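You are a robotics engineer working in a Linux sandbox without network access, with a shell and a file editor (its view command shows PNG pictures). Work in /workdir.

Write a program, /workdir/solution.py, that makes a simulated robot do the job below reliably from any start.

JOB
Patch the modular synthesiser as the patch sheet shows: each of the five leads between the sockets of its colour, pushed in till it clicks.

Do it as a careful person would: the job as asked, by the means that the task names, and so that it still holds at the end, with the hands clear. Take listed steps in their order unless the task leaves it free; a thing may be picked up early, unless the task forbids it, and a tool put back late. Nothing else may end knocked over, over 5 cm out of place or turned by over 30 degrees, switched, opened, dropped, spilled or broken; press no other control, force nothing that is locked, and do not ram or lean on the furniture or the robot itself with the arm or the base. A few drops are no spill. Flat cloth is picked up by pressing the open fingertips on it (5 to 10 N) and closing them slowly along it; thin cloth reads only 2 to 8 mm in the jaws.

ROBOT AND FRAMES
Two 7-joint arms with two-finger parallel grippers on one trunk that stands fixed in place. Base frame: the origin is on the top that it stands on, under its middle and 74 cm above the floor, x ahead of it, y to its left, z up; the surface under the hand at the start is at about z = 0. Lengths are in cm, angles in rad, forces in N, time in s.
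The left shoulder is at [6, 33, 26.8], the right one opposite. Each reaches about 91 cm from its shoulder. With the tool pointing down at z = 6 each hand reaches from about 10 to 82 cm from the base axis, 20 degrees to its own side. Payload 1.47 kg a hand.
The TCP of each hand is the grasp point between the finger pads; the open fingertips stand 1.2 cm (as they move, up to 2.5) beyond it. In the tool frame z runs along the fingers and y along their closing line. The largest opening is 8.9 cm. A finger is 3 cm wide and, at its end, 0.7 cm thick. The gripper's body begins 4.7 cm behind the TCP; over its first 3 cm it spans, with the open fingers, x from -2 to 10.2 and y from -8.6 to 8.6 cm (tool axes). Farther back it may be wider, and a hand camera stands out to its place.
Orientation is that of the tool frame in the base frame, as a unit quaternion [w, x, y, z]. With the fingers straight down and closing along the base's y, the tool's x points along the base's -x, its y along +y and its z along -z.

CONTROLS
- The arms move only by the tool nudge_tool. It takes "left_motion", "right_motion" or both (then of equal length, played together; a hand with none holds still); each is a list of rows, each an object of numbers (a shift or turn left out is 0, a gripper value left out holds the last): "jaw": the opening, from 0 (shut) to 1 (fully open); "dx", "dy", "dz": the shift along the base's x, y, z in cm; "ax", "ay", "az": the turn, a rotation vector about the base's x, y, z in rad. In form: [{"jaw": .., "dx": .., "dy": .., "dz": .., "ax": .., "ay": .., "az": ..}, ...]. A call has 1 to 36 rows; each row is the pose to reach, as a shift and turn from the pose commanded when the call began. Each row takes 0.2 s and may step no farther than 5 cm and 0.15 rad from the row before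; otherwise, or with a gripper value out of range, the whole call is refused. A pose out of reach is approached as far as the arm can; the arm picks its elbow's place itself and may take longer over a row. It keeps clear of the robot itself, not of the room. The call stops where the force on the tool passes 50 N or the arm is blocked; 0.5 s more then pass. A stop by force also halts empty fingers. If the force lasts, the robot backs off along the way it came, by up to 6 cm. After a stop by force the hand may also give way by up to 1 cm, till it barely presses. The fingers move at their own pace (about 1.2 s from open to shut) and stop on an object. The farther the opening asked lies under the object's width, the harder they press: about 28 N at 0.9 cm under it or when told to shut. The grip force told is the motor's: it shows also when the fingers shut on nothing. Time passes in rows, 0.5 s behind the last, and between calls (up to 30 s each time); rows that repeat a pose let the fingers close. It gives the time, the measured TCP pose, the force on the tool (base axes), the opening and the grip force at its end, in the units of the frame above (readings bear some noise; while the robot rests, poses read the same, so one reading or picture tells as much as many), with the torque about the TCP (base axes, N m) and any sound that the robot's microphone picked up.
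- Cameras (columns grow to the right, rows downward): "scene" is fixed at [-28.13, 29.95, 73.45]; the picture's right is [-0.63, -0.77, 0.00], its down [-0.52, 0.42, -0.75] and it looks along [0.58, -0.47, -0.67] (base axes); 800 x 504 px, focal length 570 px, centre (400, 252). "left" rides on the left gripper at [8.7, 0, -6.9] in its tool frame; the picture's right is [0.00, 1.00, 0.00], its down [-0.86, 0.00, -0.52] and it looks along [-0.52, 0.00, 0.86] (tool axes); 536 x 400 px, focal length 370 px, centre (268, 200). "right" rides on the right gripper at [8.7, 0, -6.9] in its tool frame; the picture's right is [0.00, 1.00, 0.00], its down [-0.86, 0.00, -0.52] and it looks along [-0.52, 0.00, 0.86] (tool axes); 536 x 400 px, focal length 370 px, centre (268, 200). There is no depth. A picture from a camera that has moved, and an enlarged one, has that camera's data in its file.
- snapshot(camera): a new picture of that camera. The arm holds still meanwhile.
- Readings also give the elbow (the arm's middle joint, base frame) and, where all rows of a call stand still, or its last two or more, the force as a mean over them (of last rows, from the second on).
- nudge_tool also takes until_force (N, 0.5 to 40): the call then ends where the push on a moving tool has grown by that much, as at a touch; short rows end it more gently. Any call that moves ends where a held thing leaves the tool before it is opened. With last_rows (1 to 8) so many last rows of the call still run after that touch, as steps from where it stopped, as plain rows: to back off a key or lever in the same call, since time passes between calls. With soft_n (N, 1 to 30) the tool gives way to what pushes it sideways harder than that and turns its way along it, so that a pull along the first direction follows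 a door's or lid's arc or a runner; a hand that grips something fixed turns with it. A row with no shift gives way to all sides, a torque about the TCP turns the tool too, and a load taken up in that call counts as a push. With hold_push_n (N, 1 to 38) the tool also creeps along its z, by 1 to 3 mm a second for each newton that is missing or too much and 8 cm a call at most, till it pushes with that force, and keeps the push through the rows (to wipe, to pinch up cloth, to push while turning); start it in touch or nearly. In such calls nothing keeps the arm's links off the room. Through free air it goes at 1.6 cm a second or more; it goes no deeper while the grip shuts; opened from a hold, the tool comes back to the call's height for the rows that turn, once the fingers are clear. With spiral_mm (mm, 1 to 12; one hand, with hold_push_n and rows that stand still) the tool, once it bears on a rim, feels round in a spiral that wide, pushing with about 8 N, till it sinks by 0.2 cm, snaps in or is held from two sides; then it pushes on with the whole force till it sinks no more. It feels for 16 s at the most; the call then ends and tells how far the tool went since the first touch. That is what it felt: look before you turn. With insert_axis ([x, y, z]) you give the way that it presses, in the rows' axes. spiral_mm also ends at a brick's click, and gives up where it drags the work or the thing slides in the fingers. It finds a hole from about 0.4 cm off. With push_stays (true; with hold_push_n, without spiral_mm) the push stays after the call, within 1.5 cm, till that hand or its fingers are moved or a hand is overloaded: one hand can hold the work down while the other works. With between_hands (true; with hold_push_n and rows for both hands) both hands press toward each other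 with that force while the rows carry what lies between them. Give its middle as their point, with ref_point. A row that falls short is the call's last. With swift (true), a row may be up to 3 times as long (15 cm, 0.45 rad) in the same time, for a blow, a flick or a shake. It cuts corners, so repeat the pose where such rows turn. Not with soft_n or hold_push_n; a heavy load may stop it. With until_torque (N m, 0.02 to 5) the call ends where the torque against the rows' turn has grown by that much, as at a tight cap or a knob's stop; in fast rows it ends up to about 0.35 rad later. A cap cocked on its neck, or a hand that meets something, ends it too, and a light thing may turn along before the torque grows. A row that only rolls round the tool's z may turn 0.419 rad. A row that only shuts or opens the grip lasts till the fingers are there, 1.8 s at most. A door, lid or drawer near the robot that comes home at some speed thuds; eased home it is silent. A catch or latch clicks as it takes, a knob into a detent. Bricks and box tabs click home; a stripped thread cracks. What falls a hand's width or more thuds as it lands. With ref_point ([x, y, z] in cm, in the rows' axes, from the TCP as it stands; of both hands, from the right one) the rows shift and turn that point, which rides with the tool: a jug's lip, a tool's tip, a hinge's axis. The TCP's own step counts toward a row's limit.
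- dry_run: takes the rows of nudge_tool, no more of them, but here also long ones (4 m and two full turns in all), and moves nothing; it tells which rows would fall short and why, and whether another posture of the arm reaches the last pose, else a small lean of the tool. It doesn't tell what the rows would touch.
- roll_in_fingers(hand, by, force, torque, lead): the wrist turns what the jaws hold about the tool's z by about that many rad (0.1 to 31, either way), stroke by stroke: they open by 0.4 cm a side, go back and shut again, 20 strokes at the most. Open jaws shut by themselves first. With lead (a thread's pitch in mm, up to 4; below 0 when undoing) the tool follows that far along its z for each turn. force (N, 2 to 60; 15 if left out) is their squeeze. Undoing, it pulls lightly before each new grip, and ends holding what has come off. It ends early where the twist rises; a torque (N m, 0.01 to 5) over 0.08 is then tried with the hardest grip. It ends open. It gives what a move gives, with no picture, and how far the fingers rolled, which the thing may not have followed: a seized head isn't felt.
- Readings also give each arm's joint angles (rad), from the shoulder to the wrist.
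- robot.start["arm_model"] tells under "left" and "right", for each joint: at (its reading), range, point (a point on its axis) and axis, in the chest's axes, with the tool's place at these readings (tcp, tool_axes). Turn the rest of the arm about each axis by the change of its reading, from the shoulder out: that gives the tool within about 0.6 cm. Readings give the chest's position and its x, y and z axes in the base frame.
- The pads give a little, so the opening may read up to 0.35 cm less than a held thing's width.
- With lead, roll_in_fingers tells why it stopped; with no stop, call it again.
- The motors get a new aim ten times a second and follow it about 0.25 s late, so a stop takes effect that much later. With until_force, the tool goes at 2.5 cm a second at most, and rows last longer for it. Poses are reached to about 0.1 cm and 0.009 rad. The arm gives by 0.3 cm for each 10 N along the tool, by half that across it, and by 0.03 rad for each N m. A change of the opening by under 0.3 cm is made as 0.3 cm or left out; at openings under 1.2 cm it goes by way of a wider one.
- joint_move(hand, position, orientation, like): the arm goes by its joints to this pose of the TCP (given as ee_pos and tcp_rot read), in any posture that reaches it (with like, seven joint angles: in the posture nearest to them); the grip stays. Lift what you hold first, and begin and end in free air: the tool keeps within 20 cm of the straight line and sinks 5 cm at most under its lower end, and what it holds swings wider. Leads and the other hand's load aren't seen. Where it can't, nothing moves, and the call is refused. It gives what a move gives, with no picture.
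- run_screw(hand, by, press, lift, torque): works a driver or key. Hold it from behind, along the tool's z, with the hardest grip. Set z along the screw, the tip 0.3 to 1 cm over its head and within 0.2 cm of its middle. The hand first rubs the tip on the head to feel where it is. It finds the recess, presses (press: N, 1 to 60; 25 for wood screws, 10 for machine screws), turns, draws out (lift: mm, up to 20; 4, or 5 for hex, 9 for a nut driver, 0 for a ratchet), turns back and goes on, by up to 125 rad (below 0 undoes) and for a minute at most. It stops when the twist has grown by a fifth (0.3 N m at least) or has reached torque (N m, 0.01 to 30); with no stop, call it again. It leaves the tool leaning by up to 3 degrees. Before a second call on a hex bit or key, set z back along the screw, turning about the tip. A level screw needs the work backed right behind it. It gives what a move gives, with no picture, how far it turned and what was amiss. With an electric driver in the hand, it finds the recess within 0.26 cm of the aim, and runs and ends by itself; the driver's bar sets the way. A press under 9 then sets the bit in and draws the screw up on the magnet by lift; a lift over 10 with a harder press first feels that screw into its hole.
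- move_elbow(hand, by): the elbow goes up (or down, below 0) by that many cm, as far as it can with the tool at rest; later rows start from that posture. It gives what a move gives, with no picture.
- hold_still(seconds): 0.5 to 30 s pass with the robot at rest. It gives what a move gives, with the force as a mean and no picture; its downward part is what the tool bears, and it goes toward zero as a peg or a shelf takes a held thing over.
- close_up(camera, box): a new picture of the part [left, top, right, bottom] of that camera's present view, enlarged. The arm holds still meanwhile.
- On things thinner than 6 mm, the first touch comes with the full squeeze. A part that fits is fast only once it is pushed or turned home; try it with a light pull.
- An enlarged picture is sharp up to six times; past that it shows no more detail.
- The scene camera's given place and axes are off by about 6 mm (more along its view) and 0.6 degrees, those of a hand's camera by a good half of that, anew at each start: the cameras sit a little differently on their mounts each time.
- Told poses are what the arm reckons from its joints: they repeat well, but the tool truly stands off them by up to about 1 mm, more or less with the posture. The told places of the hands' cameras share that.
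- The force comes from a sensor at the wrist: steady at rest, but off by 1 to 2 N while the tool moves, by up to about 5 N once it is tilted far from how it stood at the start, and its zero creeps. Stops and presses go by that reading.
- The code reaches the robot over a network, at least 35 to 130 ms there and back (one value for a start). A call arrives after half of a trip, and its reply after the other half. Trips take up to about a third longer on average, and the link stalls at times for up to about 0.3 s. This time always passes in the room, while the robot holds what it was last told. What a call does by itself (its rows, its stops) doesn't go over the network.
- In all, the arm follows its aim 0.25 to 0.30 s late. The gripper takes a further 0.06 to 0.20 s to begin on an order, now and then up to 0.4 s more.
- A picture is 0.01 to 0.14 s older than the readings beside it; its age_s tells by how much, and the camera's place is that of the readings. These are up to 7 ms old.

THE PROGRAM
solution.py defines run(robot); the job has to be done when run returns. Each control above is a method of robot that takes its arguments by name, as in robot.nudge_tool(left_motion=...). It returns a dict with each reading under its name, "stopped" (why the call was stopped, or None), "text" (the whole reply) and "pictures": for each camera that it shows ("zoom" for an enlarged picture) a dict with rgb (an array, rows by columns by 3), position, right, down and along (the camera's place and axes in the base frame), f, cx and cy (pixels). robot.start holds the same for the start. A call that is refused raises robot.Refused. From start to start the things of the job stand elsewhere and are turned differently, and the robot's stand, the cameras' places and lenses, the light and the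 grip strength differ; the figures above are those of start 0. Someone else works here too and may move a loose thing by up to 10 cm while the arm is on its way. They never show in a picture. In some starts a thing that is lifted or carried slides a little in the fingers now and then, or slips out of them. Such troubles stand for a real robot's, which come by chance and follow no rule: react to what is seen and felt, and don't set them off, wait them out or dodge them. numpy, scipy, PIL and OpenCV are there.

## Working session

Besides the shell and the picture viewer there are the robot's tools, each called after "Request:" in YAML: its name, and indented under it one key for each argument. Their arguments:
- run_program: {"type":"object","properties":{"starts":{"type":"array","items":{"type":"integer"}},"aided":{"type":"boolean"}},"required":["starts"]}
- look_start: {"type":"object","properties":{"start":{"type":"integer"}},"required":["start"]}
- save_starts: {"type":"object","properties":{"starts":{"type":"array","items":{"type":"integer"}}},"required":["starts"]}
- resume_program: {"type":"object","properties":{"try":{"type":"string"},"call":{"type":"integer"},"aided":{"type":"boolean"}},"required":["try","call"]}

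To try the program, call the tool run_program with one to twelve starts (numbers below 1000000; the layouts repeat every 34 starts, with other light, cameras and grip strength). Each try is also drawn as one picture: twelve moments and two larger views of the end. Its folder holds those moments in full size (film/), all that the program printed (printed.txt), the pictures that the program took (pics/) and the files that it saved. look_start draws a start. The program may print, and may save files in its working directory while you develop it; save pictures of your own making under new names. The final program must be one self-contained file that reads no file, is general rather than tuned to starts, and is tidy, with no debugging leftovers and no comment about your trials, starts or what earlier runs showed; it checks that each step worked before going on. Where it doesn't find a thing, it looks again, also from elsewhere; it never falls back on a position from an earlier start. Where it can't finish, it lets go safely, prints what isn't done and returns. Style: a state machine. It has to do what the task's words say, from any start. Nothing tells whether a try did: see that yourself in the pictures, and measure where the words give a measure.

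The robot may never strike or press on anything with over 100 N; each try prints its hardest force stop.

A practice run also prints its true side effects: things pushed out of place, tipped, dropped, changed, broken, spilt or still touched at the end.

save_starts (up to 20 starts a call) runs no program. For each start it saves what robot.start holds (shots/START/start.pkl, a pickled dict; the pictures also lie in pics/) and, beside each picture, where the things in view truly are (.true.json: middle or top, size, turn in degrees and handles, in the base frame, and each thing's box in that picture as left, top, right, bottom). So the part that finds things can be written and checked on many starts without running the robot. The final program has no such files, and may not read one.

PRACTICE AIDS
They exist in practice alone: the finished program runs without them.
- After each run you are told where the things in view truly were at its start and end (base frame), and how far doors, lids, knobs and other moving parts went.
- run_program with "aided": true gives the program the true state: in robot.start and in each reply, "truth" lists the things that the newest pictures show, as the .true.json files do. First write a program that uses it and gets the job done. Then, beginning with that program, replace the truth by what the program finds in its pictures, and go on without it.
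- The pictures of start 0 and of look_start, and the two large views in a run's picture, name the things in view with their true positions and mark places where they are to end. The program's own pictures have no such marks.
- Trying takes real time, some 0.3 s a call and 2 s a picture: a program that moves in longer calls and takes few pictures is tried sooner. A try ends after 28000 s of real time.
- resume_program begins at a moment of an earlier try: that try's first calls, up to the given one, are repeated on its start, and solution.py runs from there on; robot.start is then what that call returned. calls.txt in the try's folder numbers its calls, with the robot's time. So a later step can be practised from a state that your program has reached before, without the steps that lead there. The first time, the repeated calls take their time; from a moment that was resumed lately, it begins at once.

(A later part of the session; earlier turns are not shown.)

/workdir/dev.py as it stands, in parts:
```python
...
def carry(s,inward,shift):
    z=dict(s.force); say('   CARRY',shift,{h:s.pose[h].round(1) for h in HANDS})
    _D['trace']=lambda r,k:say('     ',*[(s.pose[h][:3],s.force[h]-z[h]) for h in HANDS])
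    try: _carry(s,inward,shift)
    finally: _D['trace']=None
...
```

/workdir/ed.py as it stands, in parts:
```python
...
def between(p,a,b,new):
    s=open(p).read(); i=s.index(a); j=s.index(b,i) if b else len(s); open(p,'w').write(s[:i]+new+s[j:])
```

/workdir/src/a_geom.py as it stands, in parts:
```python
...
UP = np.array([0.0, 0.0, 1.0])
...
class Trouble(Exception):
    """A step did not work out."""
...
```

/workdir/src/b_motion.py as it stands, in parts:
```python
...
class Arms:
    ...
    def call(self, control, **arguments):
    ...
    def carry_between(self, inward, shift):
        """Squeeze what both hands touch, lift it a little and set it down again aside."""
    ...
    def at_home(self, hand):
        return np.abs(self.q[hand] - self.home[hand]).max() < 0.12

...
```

```bash
cd /workdir && cat src/h_plan.py
```

```text
# ----------------------------------------------------------------- planning

PIN_JAW, BARREL_JAW, CATCH_JAW, LOOK_JAW = 2.0, 2.6, 3.4, 5.0
FINGER_THICKNESS = 0.75
POCKET = (4.5, 0, -3.5, 1.6)  # a cord that gets between camera and fingers may hook on the hand
LIFT_Z, CATCH_Z = 42.0, 21.7
CATCH_SLANT, TAKE_SLANT = 24.0, 15.0
MOST_SHIFT = 4.2  # how far the synthesiser may be moved from its place
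SNAG_GAP = 3.4  # a foot that stands nearer to the middle of a lead's loop may catch it
# A lead without kinks in the holder's frame: the plug in its fingers, and the one that hangs free.
PINCHED = Plug((-FINGER_HALF - 0.2, 0, FINGER_REACH - 0.5), (1, 0, 0))
HANGING = Plug((-11.4, 0, 30.3), (0, 0, 1))


def pin_grip(plug, skew, tilt):
    """The pose that pinches a lying plug's pin, with the camera beyond its tip."""
    level = heading(azimuth_of(plug.axis))
    room = 0.2 + BARREL_RADIUS * (np.sin(np.radians(abs(skew))) + np.tan(np.radians(-tilt)))
    point = plug.front + room * level
    height = max(0.5, plug.along(PIN_LENGTH / 2)[2])
    return pose_at(np.r_[point[:2], height], azimuth_of(level) + skew, tilt,
                   ref=(-FINGER_HALF, 0, FINGER_REACH - min(0.48, height - 0.14)))


def side_grip(plug, skew, tilt):
    """The pose that takes a lying plug across its barrel."""
    middle = plug.along(-BARREL_LENGTH / 2)
    corner = np.r_[middle[:2], max(0.15, middle[2] - 0.48)]
    return pose_at(corner, azimuth_of(plug.axis) + skew, tilt, ref=(FINGER_HALF * np.sign(tilt), 0, FINGER_REACH))


# The parts by which a lying plug is taken: their grips, their radii and the openings for them.
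PARTS_TO_TAKE = {"pin": (pin_grip, PIN_RADIUS, PIN_JAW), "barrel": (side_grip, BARREL_RADIUS, BARREL_JAW)}


def table_grip(plug, part, angles, others):
    """The pose that takes a lying plug, set aside to miss other plugs, and how far the fingers still overlap them."""
    grip_of, radius, jaw = PARTS_TO_TAKE[part]
    grip = grip_of(plug, *angles)
    balls = np.concatenate([other.balls() for other in others] + [[(0, 0, 99, 0)]])
    corner = np.array([FINGER_HALF, jaw / 2 + FINGER_THICKNESS, FINGER_REACH + 1])
    options = []
    for aside in np.linspace(-1, 1, 9) * (jaw / 2 - radius - 0.2):
        pose = backed(grip, y=aside)
        gap = (box_distance(to_tool(pose, balls[:, :3]), -corner, corner) - balls[:, 3]).min()
        options.append((min(gap, 0.3) - abs(aside) / 20, pose, max(0, -gap)))
    return max(options, key=lambda option: option[0])[1:]


def barrel_grip(plug, azimuth, slant, twist=0.0, spare=0.2):
    """The pose that takes a plug from behind, slanted so that its cord passes the hand.

    It leaves `spare` of the barrel's front free.
    """
    closing = heading(azimuth - 90)
    closing = turn(np.radians(twist) * plug.axis) @ unit(closing - (closing @ plug.axis) * plug.axis)
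    outward = np.cross(closing, plug.axis)
    sin, cos = np.sin(np.radians(slant)), np.cos(np.radians(slant))
    axes = np.c_[sin * plug.axis + cos * outward, closing, cos * plug.axis - sin * outward]
    aside = 0.5 * (slant >= CATCH_SLANT)
    ends = plug.along(-(FINGER_HALF + aside) * sin - spare)
    return np.r_[ends - axes @ (-aside, 0, FINGER_REACH), angles_of(axes, azimuth)]


def between_pads(plug):
    """A plug in the tool's frame, once the fingers have centred it."""
    return Plug(plug.front * [1, 0, 1], plug.axis * [1, 0, 1])


def held_at(slant):
    plug = Plug(np.zeros(3), -UP)
    return plug.in_tool(barrel_grip(plug, 0, slant))


def slant_of(held):
    return np.degrees(np.arctan2(held.axis[0], held.axis[2]))


def upright(held, front, azimuth):
    """The pose that holds a plug upright with its barrel's front at a point."""
    return pose_at(front, azimuth, slant_of(held), ref=held.front)


def level(held, laid, lean=52):
    """The pose that lays a held plug on the table as `laid`, as nearly as that lean of the hand allows."""
    slant, azimuth = slant_of(held), azimuth_of(laid.axis)
    tilt = slant - np.copysign(90, slant)
    steep = max(0, abs(tilt) - lean)
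    return pose_at(laid.front + steep / 70 * UP, azimuth + 180 * (slant < 0), tilt - np.copysign(steep, tilt),
                   ref=held.front)


def lowest_corner(pose):
    """The height of the fingertips."""
    return to_base(pose, [(x, 0, FINGER_REACH) for x in (-FINGER_HALF, FINGER_HALF)])[:, 2].min()


def backed(pose, x=0.0, y=0.0, z=0.0):
    """A pose shifted along the tool's own axes."""
    return np.r_[to_base(pose, (x, y, z)), pose[3:]]


def hanging_cord(hanging, pose):
    """Points of the lead that hangs from a hand."""
    arch = np.array([(-5, 0, 2.5), (-8, 0, 4), (-10.5, 0, 7), (-12, 0, 10)])
    return to_base(pose, np.r_[arch, np.linspace(arch[-1], hanging.along(PIN_LENGTH), 8)])


def catch_grip(plug, azimuth):
    """The pose that takes a hanging plug and leans well away from the cord above it, or None."""
    grips = (barrel_grip(plug, azimuth, CATCH_SLANT + more) for more in (0, 2, 4))
    return first(grip for grip in grips if axes_of(grip)[2, 2] > -np.cos(np.radians(22)))


def take_grip(plug, angles, offer):
    """The pose that takes a plug from the other hand and keeps clear of that hand's fingers, or None."""
    grips = (barrel_grip(plug, *angles, spare) for spare in (0.2, 0.45, 0.7))
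    radii = HAND_BALLS[:, 3]
    return first(grip for grip in grips
                 if ball_distance(hand_balls(grip, BARREL_JAW), radii, hand_balls(offer, 0.4), radii) > 0.55)


def lead_line(plugs):
    """Points along the middle of the loop that a lead's cord makes behind its plugs."""
    if not plugs or np.linalg.norm(plugs[0].front - plugs[-1].front) > 7 or plugs[0].axis @ plugs[-1].axis < 0.8:
        return NO_CORD
    return np.mean([plug.along(-np.arange(1, 16, 0.5)[:, None]) for plug in plugs], 0) * (1, 1, 0)


def foot_gap(synth, points):
    """How far the synthesiser's feet stand from some points."""
    return np.linalg.norm(synth.to_base(FEET)[:, None] - points, axis=-1).min(initial=99)


def table_approach(grip, back):
    """The poses from which a lying plug is looked at, and the grip itself."""
    ahead = 11 * np.tan(np.radians(max(0, grip[4]))) - back
    return [shifted(grip, 12 * UP + ahead * heading(grip[3])), shifted(grip, 5.5 * UP), grip]


def catch_approach(grip):
    """The poses from which a hanging plug is looked at, and the grip itself."""
    ahead = heading(grip[3])
    return [shifted(backed(grip, y=y), 3 * ahead + 8 * UP) for y in (-4.5, 4.5)] \
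        + [shifted(grip, 3.5 * ahead + 1.5 * UP), grip]


def take_approach(grip):
    """The way to a plug in the other hand: two of its poses are for looking."""
    return [backed(grip, y=y, z=z) for y, z in ((-3, -9), (-3, -4.5), (3, -4.5), (0, -3.5), (0, 0))]


def cheek_approach(touch):
    """The way down beside an end of the synthesiser."""
    return [shifted(touch, 1.5 * heading(touch[3]) + height * UP) for height in (14, 0)]


def first(options):
    return next(iter(options), None)


class Planner:
    """Chooses poses that the arms reach and that keep clear of things."""

    def __init__(self, arms, room):
        self.arms, self.room = arms, room

    def socket(self, index, height=0.0):
        return self.room.synth.to_base(SOCKETS[index], PANEL_Z + height)

    # Plugs on the table.

    def seizing(self, hand, grip, jaw):
        """The posture in which a hand begins its way to a grip on the table, or None."""
        for back in (4, 0):
            above, *down = table_approach(grip, back)
            for start, _ in self.arms.stances(hand, above, self.arms.home, down, jaw):
                return start
        return None

    def seizures(self, plugs, holders, others, failed):
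        """Ways to take one of a lead's plugs from the table, best first.

        Each is the hand, whether it can lift the lead at once, the plug, its part, the angles and the posture.
        """
        grips = [("pin", (skew, tilt)) for skew in (0, 9, -9, 16, -16) for tilt in (0, -8)] \
            + [("pin", (skew, tilt)) for skew in (0, 9, -9) for tilt in (-25, -38)] \
            + [("barrel", (skew, tilt)) for skew in (0, 12, -12, 180, 192, 168) for tilt in (0, -25, -38, -52, 25, 37)]
        options = []
        for hand, plug, (part, (skew, tilt)) in itertools.product(HANDS, plugs, grips):
            if part == "pin" and plug.neighbours:
                continue
            grip, overlap = table_grip(plug, part, (skew, tilt), [other for other in others if other is not plug])
            direct = hand in holders and part == "pin" and tilt >= -8
            cost = abs(skew) / 10 - tilt / 6 if direct \
                else 4 + (part == "pin") + abs(wrap(2 * skew)) / 25 + abs(tilt) / 30 + (skew > 90) / 2
            cost += abs(plug.front[1] - 33 * SIDE[hand]) / 40 + 15 * overlap
            cost += 2.5 * sum(np.linalg.norm(plug.front - place) < 1 for which, place in failed if which == part)
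            options.append((cost, grip, hand, direct, plug, part, (skew, tilt)))
        for _, grip, hand, direct, plug, part, angles in sorted(options, key=lambda option: option[0]):
            posture = self.seizing(hand, grip, PARTS_TO_TAKE[part][2])
            if posture is not None:
                yield hand, direct, plug, part, angles, posture

    def places(self, near, holders, others, spin, trail):
        """Places near a plug, best first, where it could lie so that a holder can pinch its pin.

        It is turned by `spin` at most, and `trail` of its cord needs room behind it.
        """
        others = np.array([p.along(-d) for p in others for d in range(-1, 15, 2)] + [(0, 0, 99)])
        bases = np.array([(6, 33, 0), (6, -33, 0), (0, 0, 0)])
        options = []
        for x, aside, turned in itertools.product(range(16, 32, 3), range(-27, 28, 3), range(-spin, spin + 1, 25)):
            laid = Plug((x, near.front[1] + aside, BARREL_RADIUS + 0.1), heading(azimuth_of(near.axis) + turned))
            line = laid.along(np.arange(3, -trail - 1, -3)[:, None])
            case = box_distance(self.room.synth.to_local(line), np.r_[-CASE_HALF, -9], np.r_[CASE_HALF, 9])
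            if case.min() > 3.5 and self.room.sheet_distance(line).min() > 2 and np.abs(line[:, 1]).max() < 56 \
                    and ball_distance(line, np.zeros(len(line)), bases, 9) > 0:
                crowding = max(0, 4.5 - ball_distance(line[:3], np.zeros(3), others, 0))
                options.append((np.linalg.norm(laid.front - near.front) / 8 + abs(turned) / 40 + crowding, laid))
        for _, laid in sorted(options, key=lambda option: option[0])[:400]:
            if any(all(self.seizing(h, shifted(pin_grip(laid, skew, 0), (-1, aside, 0)), PIN_JAW) is not None
                       for skew, aside in ((8, 1), (-8, -1))) for h in holders):
                yield laid

    def clearing(self, hand, held, holders, others):
        """Steps that move a plug, just taken from the table, to such a place.  Gives None if there is none."""
        here = self.arms.pose[hand]
        for laid in self.places(held.in_base(here), holders, others, 50, 9):
            down = level(held, laid)
            down[3] = here[3] + wrap(down[3] - here[3])
            for height in (3.0, 8.0):
                steps = [shifted(here, height * UP), shifted(down, height * UP), down]
                if self.arms.can_follow(hand, steps + [shifted(down, 12 * UP)]):
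                    return steps
        return None

    def laying(self, hand, held, holders, others):
        """The posture from which a lead that hangs from a hand is laid out on the table, and the steps."""
        for taker in sorted({hand, *holders}, key=lambda h: (h not in holders, h != hand)):
            near = Plug((22, self.room.synth.origin[1] + 26 * SIDE[taker], 0), (0, -SIDE[taker], 0))
            for laid in self.places(near, [taker], others, 175, 21):
                for down in (level(held, laid, lean) for lean in (52, 37, 22)):
                    steps = [shifted(down, 20 * UP - 9 * laid.axis), shifted(down, 3 * UP), down]
                    above = np.r_[steps[0][:2], LIFT_Z, down[3], 0, 0]
                    for start, _ in self.arms.stances(hand, above, self.arms.home, steps + [shifted(down, 12 * UP)]):
                        return start, steps
        raise Trouble("there is no place to lay the lead down")

    def lift(self, hand):
        """The poses by which a hand draws a lead up."""
        here, shoulder = self.arms.pose[hand], self.arms.chain[hand].shoulder
        bearing = azimuth_of(here[:3] - shoulder)
        places = sorted(itertools.product((22, 18, 26, 30), here[1] + np.arange(-36, 37, 6)),
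                        key=lambda p: abs(p[0] - 22) + abs(p[1] - here[1]))
        for via, place, share in itertools.product(([], [shifted(here, 6 * heading(bearing) + 10 * UP)]), places, (0, 1)):
            swing = wrap(azimuth_of(place - shoulder[:2]) - bearing)
            poses = via + [np.r_[place, LIFT_Z, here[3] + share * swing, 0, 0]]
            if self.arms.can_follow(hand, poses):
                return poses
        raise Trouble("there is no way to lift the lead")

    def berths(self, home, loops):
        """Places near `home` for the synthesiser where its feet stand clear of the leads' loops, best first."""
        options = []
        for distance, azimuth in itertools.product((2.6, MOST_SHIFT), range(0, 360, 30)):
            berth = Frame(*(home + distance * heading(azimuth))[:2], self.room.synth.yaw)
            gap = foot_gap(berth, loops)
            if gap > SNAG_GAP and self.room.sheet_distance(berth.to_base(1.3 * FEET, 5)).min() > 1:
                options.append((abs(berth.origin[0] - home[0]) / 3 + distance / 10 - min(gap, 5), berth.origin))
        return [place for _, place in sorted(options, key=lambda option: option[0])]

    def shifting(self, goal, plugs):
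        """How both hands can move the synthesiser to a place: their postures and touching poses, or None."""
        synth, shift = self.room.synth, goal - self.room.synth.origin
        barrels = np.array([plug.along(-d) for plug in plugs for d in (0, BARREL_LENGTH)] + [(0, 0, 99)])
        if box_distance(synth.to_local(barrels - shift), np.r_[-CASE_HALF, -9], np.r_[CASE_HALF, 9]).min() < 0.6:
            return None
        postures, touches = {}, {}
        for (hand, side), roll in itertools.product(SIDE.items(), (0, 26, 18, 10)):
            touch = pose_at(synth.to_base((0, side * CASE_HALF[1]), 2.7), synth.yaw + 90 * side, 4, -side * roll,
                            ref=(-FINGER_HALF, 0, FINGER_REACH))
            above, beside = cheek_approach(touch)
            then = [beside, shifted(beside, 7 * UP), shifted(above, shift), shifted(touch, shift + 7 * UP)]
            for posture, last in itertools.islice(self.arms.stances(hand, above, self.arms.home, then, LOOK_JAW), 1):
                landed = self.arms.chain[hand].solve(shifted(touch, shift), last)
                if landed is not None and self.arms.chain[hand].slack(landed) > 0.02:
                    postures[hand], touches[hand] = posture, touch
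        return (postures, touches) if len(postures) == 2 else None

    # Plugs in the hands.

    def azimuths(self, socket, held, mate, taken):
        """Azimuths for pushing a plug home, best first, with its cord leading toward `mate`."""
        ideal = azimuth_of(self.socket(socket) - mate)
        cords = np.array([self.socket(i, h) for i in taken for h in (1, 3, 5, 7, 9)]).reshape(-1, 3)
        radii = np.r_[HAND_BALLS[:, 3], POCKET[3]]
        options = []
        for off in (0, 20, -20, 40, -40, 55, -55, 70, -70):
            pose = upright(held, self.socket(socket), ideal + off)
            balls = np.vstack([hand_balls(pose, BARREL_JAW), to_base(pose, POCKET[:3])])
            gaps = np.linalg.norm(balls[:, None] - cords, axis=-1) - radii[:, None] - 0.6
            crowding = np.maximum(0, 1.5 - gaps.min(0)).reshape(-1, 5).max(1).sum()
            options.append((abs(off) / 60 + crowding, ideal + off))
        return [azimuth for _, azimuth in sorted(options)]

    def descent(self, socket, held, azimuth, heights):
        """The poses down to a socket, and those that leave it again."""
        poses = [upright(held, self.socket(socket, height), azimuth) for height in heights]
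        return poses + retreat(poses[-1])

    def carries(self, holder, socket, held, taken, q, margin=0.1):
        """Steps of both hands to the first socket, and the postures after them."""
        inserter, side = OTHER[holder], SIDE[holder]
        jaws = {holder: 0.4, inserter: BARREL_JAW}
        for azimuth in self.azimuths(socket, held, self.socket(socket) + (0, side, 0), taken):
            poses = self.descent(socket, held, azimuth, (18, 8, 0))
            if not self.arms.trace([{inserter: pose} for pose in poses], {inserter: q[inserter]}, jaws, margin):
                continue
            for tilt, toward in itertools.product((0, 25), 90 * side + np.array([0, 20, -20, 40, -40])):
                escort = np.r_[self.socket(socket, 28.5 - tilt / 6) + 11.5 * heading(toward), toward, tilt, 0]
                steps = [{inserter: pose, holder: shifted(escort, lift * UP)}
                         for pose, lift in zip(poses, (14, 4, 0, 0, 0))]
                last = abs(wrap(toward - azimuth - 180)) <= 72 and self.arms.trace(steps, q, jaws, margin)
                if last:
                    yield steps, last
                    break

    def catches(self, holder, ends, taken, pinched, hanging, missed=()):
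        """The holder's pose, the inserter's azimuth and both postures for catching the free plug.

        All that follows has to be in reach.  `missed` holds the bearings from the holder that have failed.
        """
        arms, inserter, side = self.arms, OTHER[holder], SIDE[holder]
        best = np.clip(self.room.synth.origin[1] + 12 * side, -14, 22)
        escorts = (np.r_[self.socket(ends[0], 25) + 11.5 * heading(toward), toward, 25, 0]
                   for toward in side * np.array([90, 70, 50]))
        posture = first(q for escort in escorts for q, _ in arms.stances(holder, escort, {}))
        if posture is None or not first(self.takes(holder, ends, taken, pinched, {holder: posture})):
            return
        options = []
        for aside, ahead, turned, bearing in itertools.product((0, -6, 6, -12, 12, -20, 20), (0, 4), (0, -25, 25, -45, 45),
                                                               (0, 25, -25, 55, -55, 80, -80, 105, -105)):
            hang = pose_at((22 + ahead, best + side * aside, CATCH_Z), side * (90 + turned), ref=hanging.front)
            azimuth = hang[3] + 180 + side * bearing
            grip = catch_grip(hanging.in_base(hang), azimuth)
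            cost = abs(aside) / 6 + ahead / 2 + (abs(turned) + abs(turned + bearing) + abs(bearing) / 2) / 50
            cost += 6 * sum(abs(wrap(azimuth - hang[3] - other)) < 45 for other in missed)
            if grip is not None and (missed or hanging is not HANGING or cost < 4 and abs(bearing) < 30):
                options.append((cost, hang, azimuth, grip))
        for _, hang, azimuth, grip in sorted(options, key=lambda option: option[0]):
            look, *then = catch_approach(grip)
            holding = first(arms.stances(holder, hang, arms.home))
            catching = holding and first(arms.stances(inserter, look, {holder: holding[0]}, then, CATCH_JAW))
            if catching:
                q = {holder: holding[0], inserter: catching[1]}
                carry = first(self.carries(holder, ends[0], held_at(CATCH_SLANT), taken, q, 0.25))
                if carry and first(self.takes(holder, ends, taken, pinched, carry[1])):
                    yield hang, azimuth, {holder: holding[0], inserter: catching[0]}

    def holders(self, ends_for, taken):
        """The hands that could hold a lead while the other one plugs it in."""
        return [hand for hand in HANDS if first(self.catches(hand, ends_for(hand), taken, PINCHED, HANGING))]

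    def takes(self, holder, ends, taken, pinched, q):
        """Ways to hand the second plug over: the holder's pose, the grip's angles, the inserter's posture."""
        arms, inserter, side = self.arms, OTHER[holder], SIDE[holder]
        for (twist, slack), (away, ahead), off in itertools.product(((0, 0.15), (35, 0.15), (-35, 0.15), (0, 0)),
                                                                    ((10, 0), (5, 0), (10, 6)), (0, 20, -20, 40, -40)):
            azimuth = 90 * side + off
            place = self.socket(ends[0], 19) + away * heading(azimuth) + (ahead, 0, 0)
            offer = pose_at(place, azimuth, 30, ref=pinched.front)
            offering = arms.trace([{holder: offer}], q, {holder: 0.4}, 0.25)
            if not offering or not arms.trace([{holder: backed(offer, x=3, z=-3)}], offering):
                continue
            grip = take_grip(pinched.in_base(offer), (azimuth, TAKE_SLANT, twist), offer)
            if grip is None:
                continue
            start, *then = take_approach(grip)
            for begin, end in arms.stances(inserter, start, offering, then, CATCH_JAW):
                alone = {**arms.home, inserter: end}
                if (not slack or arms.chain[inserter].slack(end) > slack and arms.gap(alone, True) > 0.3) \
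                        and self.second(inserter, ends, held_at(TAKE_SLANT), taken, alone, 0.25):
                    yield offer, (azimuth, TAKE_SLANT, twist), begin

    def descents(self, ends, held, taken):
        """The ways down to the second socket, best first."""
        return [self.descent(ends[1], held, azimuth, (13, 7, 0))
                for azimuth in self.azimuths(ends[1], held, self.socket(ends[0]), {*taken, ends[0]})]

    def second(self, inserter, ends, held, taken, q, margin=0.1):
        """The best of them that the arm can follow from a posture, or None."""
        return first(poses for poses in self.descents(ends, held, taken)
                     if self.arms.trace([{inserter: pose} for pose in poses], q, {inserter: BARREL_JAW}, margin))


def retreat(pose):
    """The poses by which open fingers leave a plug that stands upright."""
    ahead = heading(pose[3])
    return [shifted(pose, 2.5 * ahead + 4 * UP), shifted(pose, 2.5 * ahead + 18 * UP)]
```

```bash
cd /workdir && cat x1.py | head -80; cat dev.py
```

```text
def run(robot):
    _D['log']=open('log.txt','w'); _D['t0']=time.time(); print=_print
    j,_D['n']=pickle.load(open('/workdir/runs/028_start36/job044.pk','rb')); a=j.arms; a.robot=robot; a._read(robot.start); _D['job']=j
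    tip=(0,0,FINGER_REACH); S=j.room.synth
    for sign,slow in((1,0),(-1,0),(-1,1),(1,1),(1,0),(-1,0)):
        P=lambda y,z,x=0,r=0:pose_at(S.to_base((x,y),z),S.yaw,0,r,ref=tip)
        for h,s in SIDE.items():
            if abs(a.width[h]-3)>.3: a.grip(h,3.0); a.travel(h,P(15.5*s,12),[P(15.5*s,6)])
            a.move({h:P(15.5*s,5.6)}); a.move({h:P(15.5*s,4)},step=.08,until_force=2.5,attempts=0)
        z0=dict(a.force)
        for h in HANDS: a.grip(h,0)
        st=lambda:' '.join('%s%s%.2f'%(S.to_local(a.pose[h][:3]),(a.force[h]-z0[h]).round(),a.width[h]) for h in HANDS)
        print('--',sign,slow,st())
        path=[(0,.25),(0,.5),(0,.75),(0,1),(0,1)]+[(s,1) for s in np.linspace(0,1,9)[1:]]+[(1,1)]+[(1,u) for u in(.7,.45,.25,.1)]
        R=[4.2*sign*s*S.axes[:,1]+u*1.6*UP for s,u in path]; K=("dx","dy","dz"); last=np.zeros(3)
        try:
            for part in([R] if not slow else [R[:5],R[5:9],R[9:14],R[14:]]):
                m=[dict(zip(K,map(float,x-last))) for x in part]; r=a.call('nudge_tool',right_motion=m,left_motion=m); last=part[-1]; print(st(),(r['stopped'] or '')[:50])
                if r['stopped']: break
        except Trouble as e: print(e)
        for h in HANDS: a.grip(h,3)
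        a.move({h:shifted(a.pose[h],2*UP) for h in HANDS})
        if r['stopped']: break
        S=j.room.synth=Frame(*S.to_base((0,4.2*sign))[:2],S.yaw)
    a.move({h:shifted(a.pose[h],12*UP) for h in HANDS}); j.relocate('right'); print(j.room.synth.origin,j.room.synth.yaw)

# ---- development wrapper
import pickle,time,traceback,os,re
np.set_printoptions(precision=2,suppress=True,linewidth=170)
import sys,types
_m=sys.modules['solmod']=types.ModuleType('solmod')
for _k,_v in list(globals().items()):
    if isinstance(_v,type) and _v.__module__==Job.__module__ and _k!='Job' or _k=='Job': setattr(_m,_k,_v)
for _k,_v in list(vars(_m).items()):
    if isinstance(_v,type): _v.__module__='solmod'
RESUME=None
SCENES=True
STOP_AFTER=None
LIMIT=2400
MAXTROUBLE=5
_D=dict(n=0,t=0,truth=[],job=None,pic=0)
_print=print
def say(*a): _print(*a,file=_D['log'],flush=True)
def print(*a): say('!!',*a)
_call=Arms.call
def call(s,control,**k):
    _D['n']+=1
    if time.time()-_D['t0']>LIMIT or _D['n']>900: raise SystemError('watchdog')
    try: r=_call(s,control,**k)
    except Trouble as e: say('   #%d'%_D['n'],e,{a:np.round(b,2).tolist() for a,b in k.items() if a=='like'},{h:s.q[h].round(2).tolist() for h in HANDS}); raise
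    _D['t']=r.get('time',_D['t'])
    if r.get('pictures') and 'truth' in r: _D['truth']=r['truth']
    heard=re.findall(r'heard: .*',r['text'])
    if r.get('stopped') or heard or 'hold_push_n' in k:
        h=[h for h in HANDS if h+'_motion' in k]
        say('   #%d'%_D['n'],(r.get('stopped') or '')[:75],heard,[(x,s.pose[x][:3].round(2).tolist(),s.force[x].tolist(),s.width[x]) for x in h],'d%.2f'%_D['job'].depth() if _D['job'].held and _D['job'].state.name[0]=='I' else '')
    if _D.get('trace') and control=='nudge_tool': _D['trace'](r,k)
    _D['last']=r
    return r
Arms.call=call
_look=Eyes.look
def look(s,hand,*a,**k):
    v=_look(s,hand,*a,**k); j=_D['job']; r=_D['last']
    pickle.dump(dict(pictures=r['pictures'],hand=hand,pose=dict(s.arms.pose),width=dict(s.arms.width),mount=s.mounts[hand],cast=s.casts[hand],truth=r.get('truth'),colour=j.colour,state=j.state.name,synth=s.room.synth and (*s.room.synth.origin[:2],s.room.synth.yaw)),open('v%03d_%s_%s.pkl'%(_D['n'],j.state.name.lower(),j.colour),'wb'))
    return v
Eyes.look=look
def versus(what,colour,p,pose=None):
    if p is None: return say('  ',what,'none')
    T=[t for t in _D['truth'] if t['name']==colour+' mini plug']; q=p if pose is None else p.in_base(pose); txt=''
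    if T:
        t=min(T,key=lambda t:np.linalg.norm(t['centre']-q.along(-.9))); e=q.along(-.9)-t['centre']
        txt='err %s tilt %.0f/%d'%(e if pose is None else e@axes_of(pose),np.degrees(np.arccos(-q.axis[2])),t['tilt'])
    say('   #%d %s %.2f'%(_D['n'],what,p.score),p.front,p.axis,txt)
def spy(name,tool=False):
    f=getattr(Eyes,name)
    def g(s,hand,colour,*a,**k):
        r=f(s,hand,colour,*a,**k); versus(name,colour,r[0] if isinstance(r,tuple) else r,s.arms.pose[hand] if tool else None); return r
    setattr(Eyes,name,g)
spy('refine_lying'); _sp=Eyes.standing_plug
def sp(s,hand,colour,mouth):
    r=_sp(s,hand,colour,mouth); versus('standing',colour,r); return r
Eyes.standing_plug=sp
spy('plug_in_air'); spy('held_plug',True)
_press=Arms.press; _carry=Arms.carry_between
def press(s,hand,zero,force,travel):
    j=_D['job']; out=[]; m0=np.array(_D['last'][hand+'_moment'])
    def tr(r,k):
        F=s.force[hand]-zero; mouth=j.held.in_base(s.pose[hand]).front; mouth[2]=PANEL_Z-.4
        M=np.array(r[hand+'_moment'])-m0+np.cross(s.pose[hand][:3]-mouth,F)/100
        out.append('%.2f[%.0f %.0f %.0f|%.0f %.0f]%s'%(j.depth(),*F,*(100*M[:2]),'!' if 'snap' in r['text'] else ''))
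    _D['trace']=tr
    try: _press(s,hand,zero,force,travel)
    finally: _D['trace']=None; say('   PRESS az%.0f'%wrap(s.pose[hand][3]),' '.join(out))
def carry(s,inward,shift):
    z=dict(s.force); say('   CARRY',shift,{h:s.pose[h].round(1) for h in HANDS})
    _D['trace']=lambda r,k:say('     ',*[(s.pose[h][:3],s.force[h]-z[h]) for h in HANDS])
    try: _carry(s,inward,shift)
    finally: _D['trace']=None
Arms.press=press; Arms.carry_between=carry
LEADS=None
_missing=Job.missing; _free=Job.free; _choose=Job.choose
def free(s):
    s.firsts=getattr(s,'firsts',[])+[c for c in COLOURS if foot_gap(s.room.synth,lead_line(s.lying[c]))<SNAG_GAP]; say('   snag',s.firsts,'%.1f'%foot_gap(s.room.synth,s.loops())); return _free(s)
def missing(s):
    m=_missing(s); return sorted(m,key=lambda c:c not in getattr(s,'firsts',[])) if LEADS else m
def choose(s): return State.DONE if LEADS and len(s.seated)>=2*LEADS else _choose(s)
Job.free=free; Job.missing=missing; Job.choose=choose
def run(robot):
    _D['log']=open('log.txt','w'); t0=_D['t0']=time.time()
    try:
        if RESUME:
            j,_D['n']=pickle.load(open(RESUME,'rb')); j.arms.robot=robot; j.arms._read(robot.start)
        else: j=Job(robot)
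        _D['job']=j; steps=0; tr0=j.troubles
        while j.state is not State.DONE and steps!=STOP_AFTER and j.troubles-tr0<=MAXTROUBLE:
            j.arms.robot=None; pickle.dump((j,_D['n']),open('job%03d.pk'%_D['n'],'wb')); j.arms.robot=robot
            was=j.state; say('%s #%d t=%.0f real=%.0f'%(was.name,_D['n'],_D['t'],time.time()-t0),j.colour,j.holder,j.target[1:3] if was in(State.PICK,State.CLEAR) else '')
            j.step(); steps+=1
            if was in(State.SURVEY,State.SEARCH) and j.room.synth: say('  ',j.room.synth.origin,j.room.synth.yaw,j.piles,{c:[(p.front[:2].round().tolist(),*p.neighbours) for p in l] for c,l in j.lying.items()})
            if SCENES and was not in(State.CHOOSE,State.SURVEY): j.arms.call('snapshot',camera='scene')
        say('END',len(j.seated),j.seated,_D['t'],time.time()-t0); _print('END',len(j.seated),'troubles',j.troubles)
    except Exception: say(traceback.format_exc()[-900:]); _print('EXC')
```

```bash
cd /workdir && grep -n "FEET\|CASE_HALF =\|PANEL_Z\b.*=\|KNOB_Z.*=" src/a_geom.py src/d_synth.py | head; cat t15.py | head -90; grep PRESS runs/028_*/log.txt | cut -c1-330 | head -24
```

```text
src/a_geom.py:40:CASE_HALF = np.array([8.2, 16.0])
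src/a_geom.py:41:PANEL_Z, KNOB_Z = 4.8, 6.4
src/a_geom.py:44:FEET = np.array([(x, y) for x in (-6.3, 6.3) for y in (-13.7, 13.7)])
from t13 import *
import traceback
class Kin(Fake):
    def __init__(s,n):
        super().__init__(n); s.t=0; s.calls=0; s.mingap=9; s.job=None
    def bind(s,a): s.a=a; s.q=dict(a.q); s.w=dict(a.width)
    def reply(s):
        r=dict(stopped=None,text='heard: snap',time=s.t); s.calls+=1
        for h in HANDS:
            p,R=s.a.chain[h].forward(s.q[h])[:2]; x,y,z,w=Rotation.from_matrix(R).as_quat()
            r.update({h+'_ee_pos':p,h+'_tcp_rot':[w,x,y,z],h+'_joint angles':s.q[h],h+'_grip_width':s.w[h],h+'_wrist_force':[0,0,0]})
        return r
    def hold_still(s,seconds): s.t+=seconds; return s.reply()
    def joint_move(s,hand,position,orientation,like):
        s.t+=.9+1.12*np.abs(s.q[hand]-like).max(); q=np.array(like); p,R=s.a.chain[hand].forward(q)[:2]
        s.q[hand]=s.a.chain[hand].solve(np.r_[p,angles_of(R)],q+np.random.normal(0,.02,7)*[1,0,1,0,1,0,1]); return s.reply()
    def nudge_tool(s,left_motion=None,right_motion=None,**k):
        M={h:m for h,m in(('left',left_motion),('right',right_motion)) if m}; base={h:s.a.chain[h].forward(s.q[h])[:2] for h in M}
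        n=len(list(M.values())[0]); s.t+=.2*n+.6
        for i in range(n):
            for h,m in M.items():
                r=m[i]; g=lambda *ks:np.array([r.get(k,0.) for k in ks]); p,R=base[h]
                q=s.a.chain[h].solve(np.r_[p+g('dx','dy','dz'),angles_of(turn(g('ax','ay','az'))@R)],s.q[h])
                if q is None or s.a.chain[h].slack(q-[0,0,0,.1*(q[3]>2),0,0,0])<0: return s.reply()
                s.q[h]=q
                if 'jaw' in r: s.w[h]=r['jaw']*OPENING or (.35 if s.job.state in(State.PICK,State.CLEAR) and s.job.target[1]=='pin' else 1.15)
            if k.get('until_force')==3 and s.job.state.name.startswith('INS') and s.job.held.in_base(s.a.pose_of(h,s.q[h],0)).along(1.4)[2]<4.8: return dict(s.reply(),stopped='touch')
            if s.calls: s.mingap=min(s.mingap,s.a.gap(s.q,True,s.w,M))
        return s.reply()
class FakeEyes(Eyes):
    def find_synth(s,h): s.arms.travel(h,camera_pose([24,-7,PANEL_Z],50,0,-22)); s.room.synth=Frame(*s.l['synth'])
    def read_patch(s,h): s.arms.travel(h,camera_pose([42,s.room.synth.origin[1],16],34,180,28)); s.room.sheet=Frame(*(s.l['sheet'] or (38,s.l['synth'][1],0))); return PATCH
    def calibrate(s,h): pass
    def look(s,*a): return None
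    def follow_synth(s,*a): return True
    def refine_lying(s,h,c,p): return p,None
    def plug_in_air(s,h,c,g,poses,d,e=()):
        for p in poses: s.arms.move({h:p})
        return g,[]
    def held_plug(s,h,c,held,e=()): held.score=1; return held,None
    def standing_plug(s,h,c,m): return Plug(m,-UP)
    def socket_place(s,v,i): return s.room.synth.to_base(SOCKETS[i],PANEL_Z)
class FakeJob(Job):
    def note(s,v,sure=None): pass
    def free(s):
        b=first(b for b in s.plan.berths(s.place,s.loops()) if s.plan.shifting(b,s.others())); s.lifts=0; print('  FREE',None if b is None else (b-s.place,round(foot_gap(Frame(*b[:2],s.room.synth.yaw),s.loops()),1)),end='')
        if b is not None: s.room.synth=Frame(*b[:2],s.room.synth.yaw)
        return State.CHOOSE
    def scan(s,h): pass
    def search(s): return State.FINISH
Arms.press=lambda s,*a:None
def sim(n):
    np.random.seed(n)
    r=Kin(n); j=FakeJob(r); r.bind(j.arms); r.job=j; j.eyes=FakeEyes(j.arms,j.room); j.eyes.l=L[n]
    j.lying.update({c:[Plug(p+.9*heading(az),heading(az)) for p,az in ps] for c,ps in L[n]['plugs'].items()}); out=''; t=time.time()
    try:
        for i in range(60):
            if j.state in(State.FINISH,State.VERIFY): break
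            if j.state in(State.PICK,State.CLEAR): out+=' %s%s%s%s'%('*' if j.state is State.CLEAR else '',j.colour[0],j.holder[0].upper(),('p' if j.state is State.CLEAR and j.target[1]=='pin' else '')+('' if j.target[2]==(0,0) else '%d/%d'%j.target[2]))
            if j.state is State.PUT_BACK: out+='^'
            j.steps+=1; j.state=getattr(j,j.state.name.lower())()
    except Trouble as e: out+=' !! %s %s @%d'%(j.state.name,e,[f.lineno for f in traceback.extract_tb(e.__traceback__) if 'j_job' in f.filename][-1])
    print('%2d'%n,out,'| %ds %dc gap %.1f cpu %.0f'%(r.t,r.calls,r.mingap,time.time()-t),flush=True); return j
if __name__=='__main__':
    for n in eval(sys.argv[1]): sim(n)
runs/028_start42/log.txt:   PRESS az-20 0.90[-1 -0 6|-5 6] 0.94[1 -3 8|-3 7] 0.98[0 -2 10|-5 4] 1.06[-1 -3 13|-5 -0] 1.38[1 -1 8|-8 4]! 1.38[4 -1 -0|-9 4]
runs/028_start46/log.txt:   PRESS az-90 0.64[-1 -2 4|5 3] 0.70[-1 -3 6|8 1] 0.75[-2 -4 8|4 2] 0.78[-1 -4 10|3 3] 0.82[-1 -5 12|4 3] 0.87[-2 -4 15|6 -0] 1.27[-1 -1 9|5 -0]! 1.27[-1 -2 11|9 1] 1.27[-1 -3 15|2 -2] 1.28[-2 -4 18|8 -2] 1.27[0 0 1|9 -0]
runs/028_start46/log.txt:   PRESS az80 0.90[-0 -1 10|1 -5] 0.96[-1 -2 13|-1 -5] 1.32[-0 0 7|1 -4]! 1.38[-0 -1 10|-1 -2] 1.38[-1 -2 13|-6 -3] 1.39[-0 -2 17|-9 -1] 1.39[0 0 8|-10 1]
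runs/028_start46/log.txt:   PRESS az35 0.79[-2 2 4|-1 2] 0.81[-3 2 8|-0 1] 0.85[-4 2 10|2 2] 0.90[-4 1 13|3 2] 1.26[-1 2 7|1 -6]! 1.37[-2 0 8|5 -6] 1.37[-5 1 14|6 -11] 1.37[-4 4 18|4 -9] 1.37[-0 -0 0|0 -5]
runs/028_start46/log.txt:   PRESS az-74 0.91[-1 1 3|-4 -1] 0.91[-2 3 10|-7 -0] 0.93[-1 2 11|-3 -2] 1.26[-1 1 7|1 -1]! 1.37[-1 2 8|-0 8] 1.37[-2 2 12|-2 7] 1.38[-2 3 17|-4 6] 1.38[0 1 0|-3 7]
runs/028_start50/log.txt:   PRESS az-50 0.85[-2 -2 6|-1 -4] 0.87[-3 -3 8|-1 -3] 0.94[-2 -3 12|-4 -5] 1.00[-3 -4 14|-5 -5] 1.40[-1 0 7|-2 -9]! 1.43[-2 -2 10|-6 -12] 1.43[-3 -2 15|-7 -11] 1.43[-4 -3 18|-6 -14] 1.44[-2 -1 4|-0 -11]
runs/028_start50/log.txt:   PRESS az106 0.79[0 -2 7|1 3] 0.80[0 -1 9|-1 3] 0.89[0 -2 12|1 3] 1.16[0 -1 7|3 -5]! 1.33[0 -1 8|-3 1] 1.33[-1 -2 12|-2 1] 1.33[-1 -3 18|-3 3] 1.33[1 0 1|-2 3]
runs/028_start53/log.txt:   PRESS az-90 0.79[-0 -1 3|0 2] 0.80[-2 -3 7|-0 -0] 0.82[-0 -4 9|4 -1] 0.83[-1 -4 12|5 -0] 0.84[-2 -6 15|11 -1] 0.85[-2 -5 16|11 -1] 0.86[-2 -4 17|9 1] 0.91[-0 -3 18|10 -1] 0.95[-1 -3 20|13 -2] 1.11[-0 -1 18|6 2] 1.11[-0 -1 18|4 2] 1.16[-1 -2 20|4 -1] 1.24[-1 -2 21|5 -1] 1.29[-2 -3 24|8 0] 1.28[-2 -4 24
runs/028_start53/log.txt:   PRESS az84 0.87[0 -1 3|2 4] 0.87[-0 -3 8|0 5] 0.91[-1 -4 11|4 6] 0.95[-1 -4 12|4 5] 1.29[-0 -2 8|-0 3]! 1.39[-1 -2 9|-4 2] 1.39[-1 -2 13|-9 4] 1.39[-1 -3 15|-5 5] 1.39[-0 -4 17|-10 4] 1.39[1 0 1|-6 4]
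runs/028_start53/log.txt:   PRESS az35 0.87[-2 1 6|11 -3] 0.88[-2 2 8|2 -0] 0.97[-3 1 12|1 -3] 1.25[-1 -0 7|3 -1]! 1.38[-1 -1 7|5 -7] 1.39[-2 0 10|-2 -3] 1.39[-2 2 16|4 -9] 1.39[-3 3 19|2 -9] 1.39[-0 -0 1|-2 -7]
runs/028_start53/log.txt:   PRESS az-71 0.88[2 2 5|-2 6] 0.89[0 3 9|-2 2] 0.94[-0 2 11|-0 5] 0.98[-1 2 14|3 5] 1.38[0 0 7|-0 -1]! 1.38[-0 1 10|-2 8] 1.37[-2 3 17|1 -3] 1.38[3 -0 -0|-0 5]
runs/028_start61/log.txt:   PRESS az-90 0.96[-1 -1 2|4 -8] 0.96[-2 -3 7|4 -5] 0.96[-1 -2 8|4 -3] 1.02[-1 -3 11|-0 -5] 1.08[-2 -4 14|2 -6] 1.47[-1 -2 8|4 -8]! 1.48[-2 -1 9|-1 -6] 1.48[-1 -2 13|3 -11] 1.48[-1 -3 16|-2 -12] 1.48[-2 -5 18|4 -7] 1.48[0 1 0|6 -3]
runs/028_start61/log.txt:   PRESS az71 0.91[-0 -1 2|4 0] 0.91[-2 -1 6|0 -4] 0.94[-2 -2 10|-1 -1] 1.00[-2 -4 12|3 -1] 1.31[0 -1 7|2 4]! 1.40[-0 -2 9|3 3] 1.40[-1 -3 13|-1 2] 1.40[-2 -4 17|1 3] 1.39[-1 2 -0|3 1]
runs/028_start61/log.txt:   PRESS az-71 0.95[-1 -0 2|-1 0] 0.95[-1 -2 5|3 -1] 0.96[-1 -1 7|2 1] 1.04[-1 -2 10|3 1] 1.09[-2 -3 12|4 -3] 1.34[-2 -2 10|-3 -4] 1.34[-0 2 -0|6 -3]
runs/028_start61/log.txt:   PRESS az-70 1.31[-4 -0 2|-2 -14] 1.30[-3 -1 6|-4 -11] 1.31[-4 -2 7|-7 -12] 1.48[-4 -2 8|-7 -14]! 1.49[-3 -3 11|-8 -12] 1.49[-4 -4 13|-2 -16] 1.49[-3 -6 17|2 -16] 1.49[-3 1 0|-2 -11]
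runs/028_start65/log.txt:   PRESS az-69 0.78[-1 -1 3|1 -1] 0.81[-3 -2 8|-3 -2] 0.85[-1 -3 9|-2 2] 0.92[-3 -2 11|-3 -3] 0.95[-4 -2 14|-5 -6] 1.35[1 -1 7|1 -0]! 1.38[-2 -2 12|-0 1] 1.38[-3 -2 16|-2 -5] 1.38[-0 0 0|1 -3]
runs/028_start65/log.txt:   PRESS az127 1.00[-2 -3 12|22 -1] 1.04[-3 -3 14|19 -6] 1.41[1 -2 7|21 5]! 1.42[-2 -2 11|17 9] 1.42[-0 -3 16|24 11] 1.42[-2 -3 10|21 5]
runs/028_start65/log.txt:   PRESS az-20 0.82[-2 -0 6|-3 4] 0.84[-3 -1 9|-1 2] 0.92[-3 0 12|-2 -3] 0.94[-4 0 13|-4 -3] 1.37[0 1 7|2 2]! 1.38[-1 0 10|-5 -5] 1.38[-3 -1 16|-4 -2] 1.39[0 -0 0|-3 -1]
runs/028_start65/log.txt:   PRESS az138 0.86[-0 -2 4|1 -3] 0.87[-1 -4 10|4 0] 0.91[-1 -4 11|-0 -3] 1.27[-2 -1 7|0 -5]! 1.39[-1 -1 8|3 3] 1.40[1 -3 12|-1 -5] 1.40[-2 -3 17|-2 -8] 1.40[0 0 1|-3 -4]
```

```bash
cd /workdir && cat ed.py && sed -n 36,50p src/a_geom.py && cat > p10.py <<'EOF'
from ed import *
between('src/b_motion.py','    def carry_between(','    def at_home(','''    def carry(self, shift):
        """Lift what both hands hold a little, and set it down again aside."""
        lift = 1.6 * UP
        way = np.r_[np.linspace(0 * UP, lift, 5)[1:], np.linspace(lift, lift + shift, 9), [lift + shift],
                    shift + np.outer((0.7, 0.45, 0.25, 0.1, 0), lift)]
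        rows = [dict(zip(("dx", "dy", "dz"), map(float, point))) for point in way]
        reply = self.call("nudge_tool", left_motion=rows, right_motion=rows)
        if reply["stopped"]:
            raise Trouble(reply["stopped"])

''')
EOF
```

```text
def sub(p,*pairs):
    if isinstance(pairs[0],str): pairs=[pairs]
    s=open(p).read()
    for a,b in pairs:
        assert a in s,(p,a); s=s.replace(a,b)
    open(p,'w').write(s)
def between(p,a,b,new):
    s=open(p).read(); i=s.index(a); j=s.index(b,i) if b else len(s); open(p,'w').write(s[:i]+new+s[j:])
BARREL_LENGTH, BARREL_RADIUS = 2.2, 0.6
GUARD_LENGTH, CORD_RADIUS = 1.0, 0.2

# The synthesiser, in its own frame (x to the rear, y to the left).
CASE_HALF = np.array([8.2, 16.0])
PANEL_Z, KNOB_Z = 4.8, 6.4
SOCKETS = np.array([(x, 12.5 - 5 * c) for x in (0.48, -4.42) for c in range(6)])
KNOBS = np.array([(4.4, 12.5 - 5 * c) for c in range(6)])
FEET = np.array([(x, y) for x in (-6.3, 6.3) for y in (-13.7, 13.7)])


class Trouble(Exception):
    """A step did not work out."""
```

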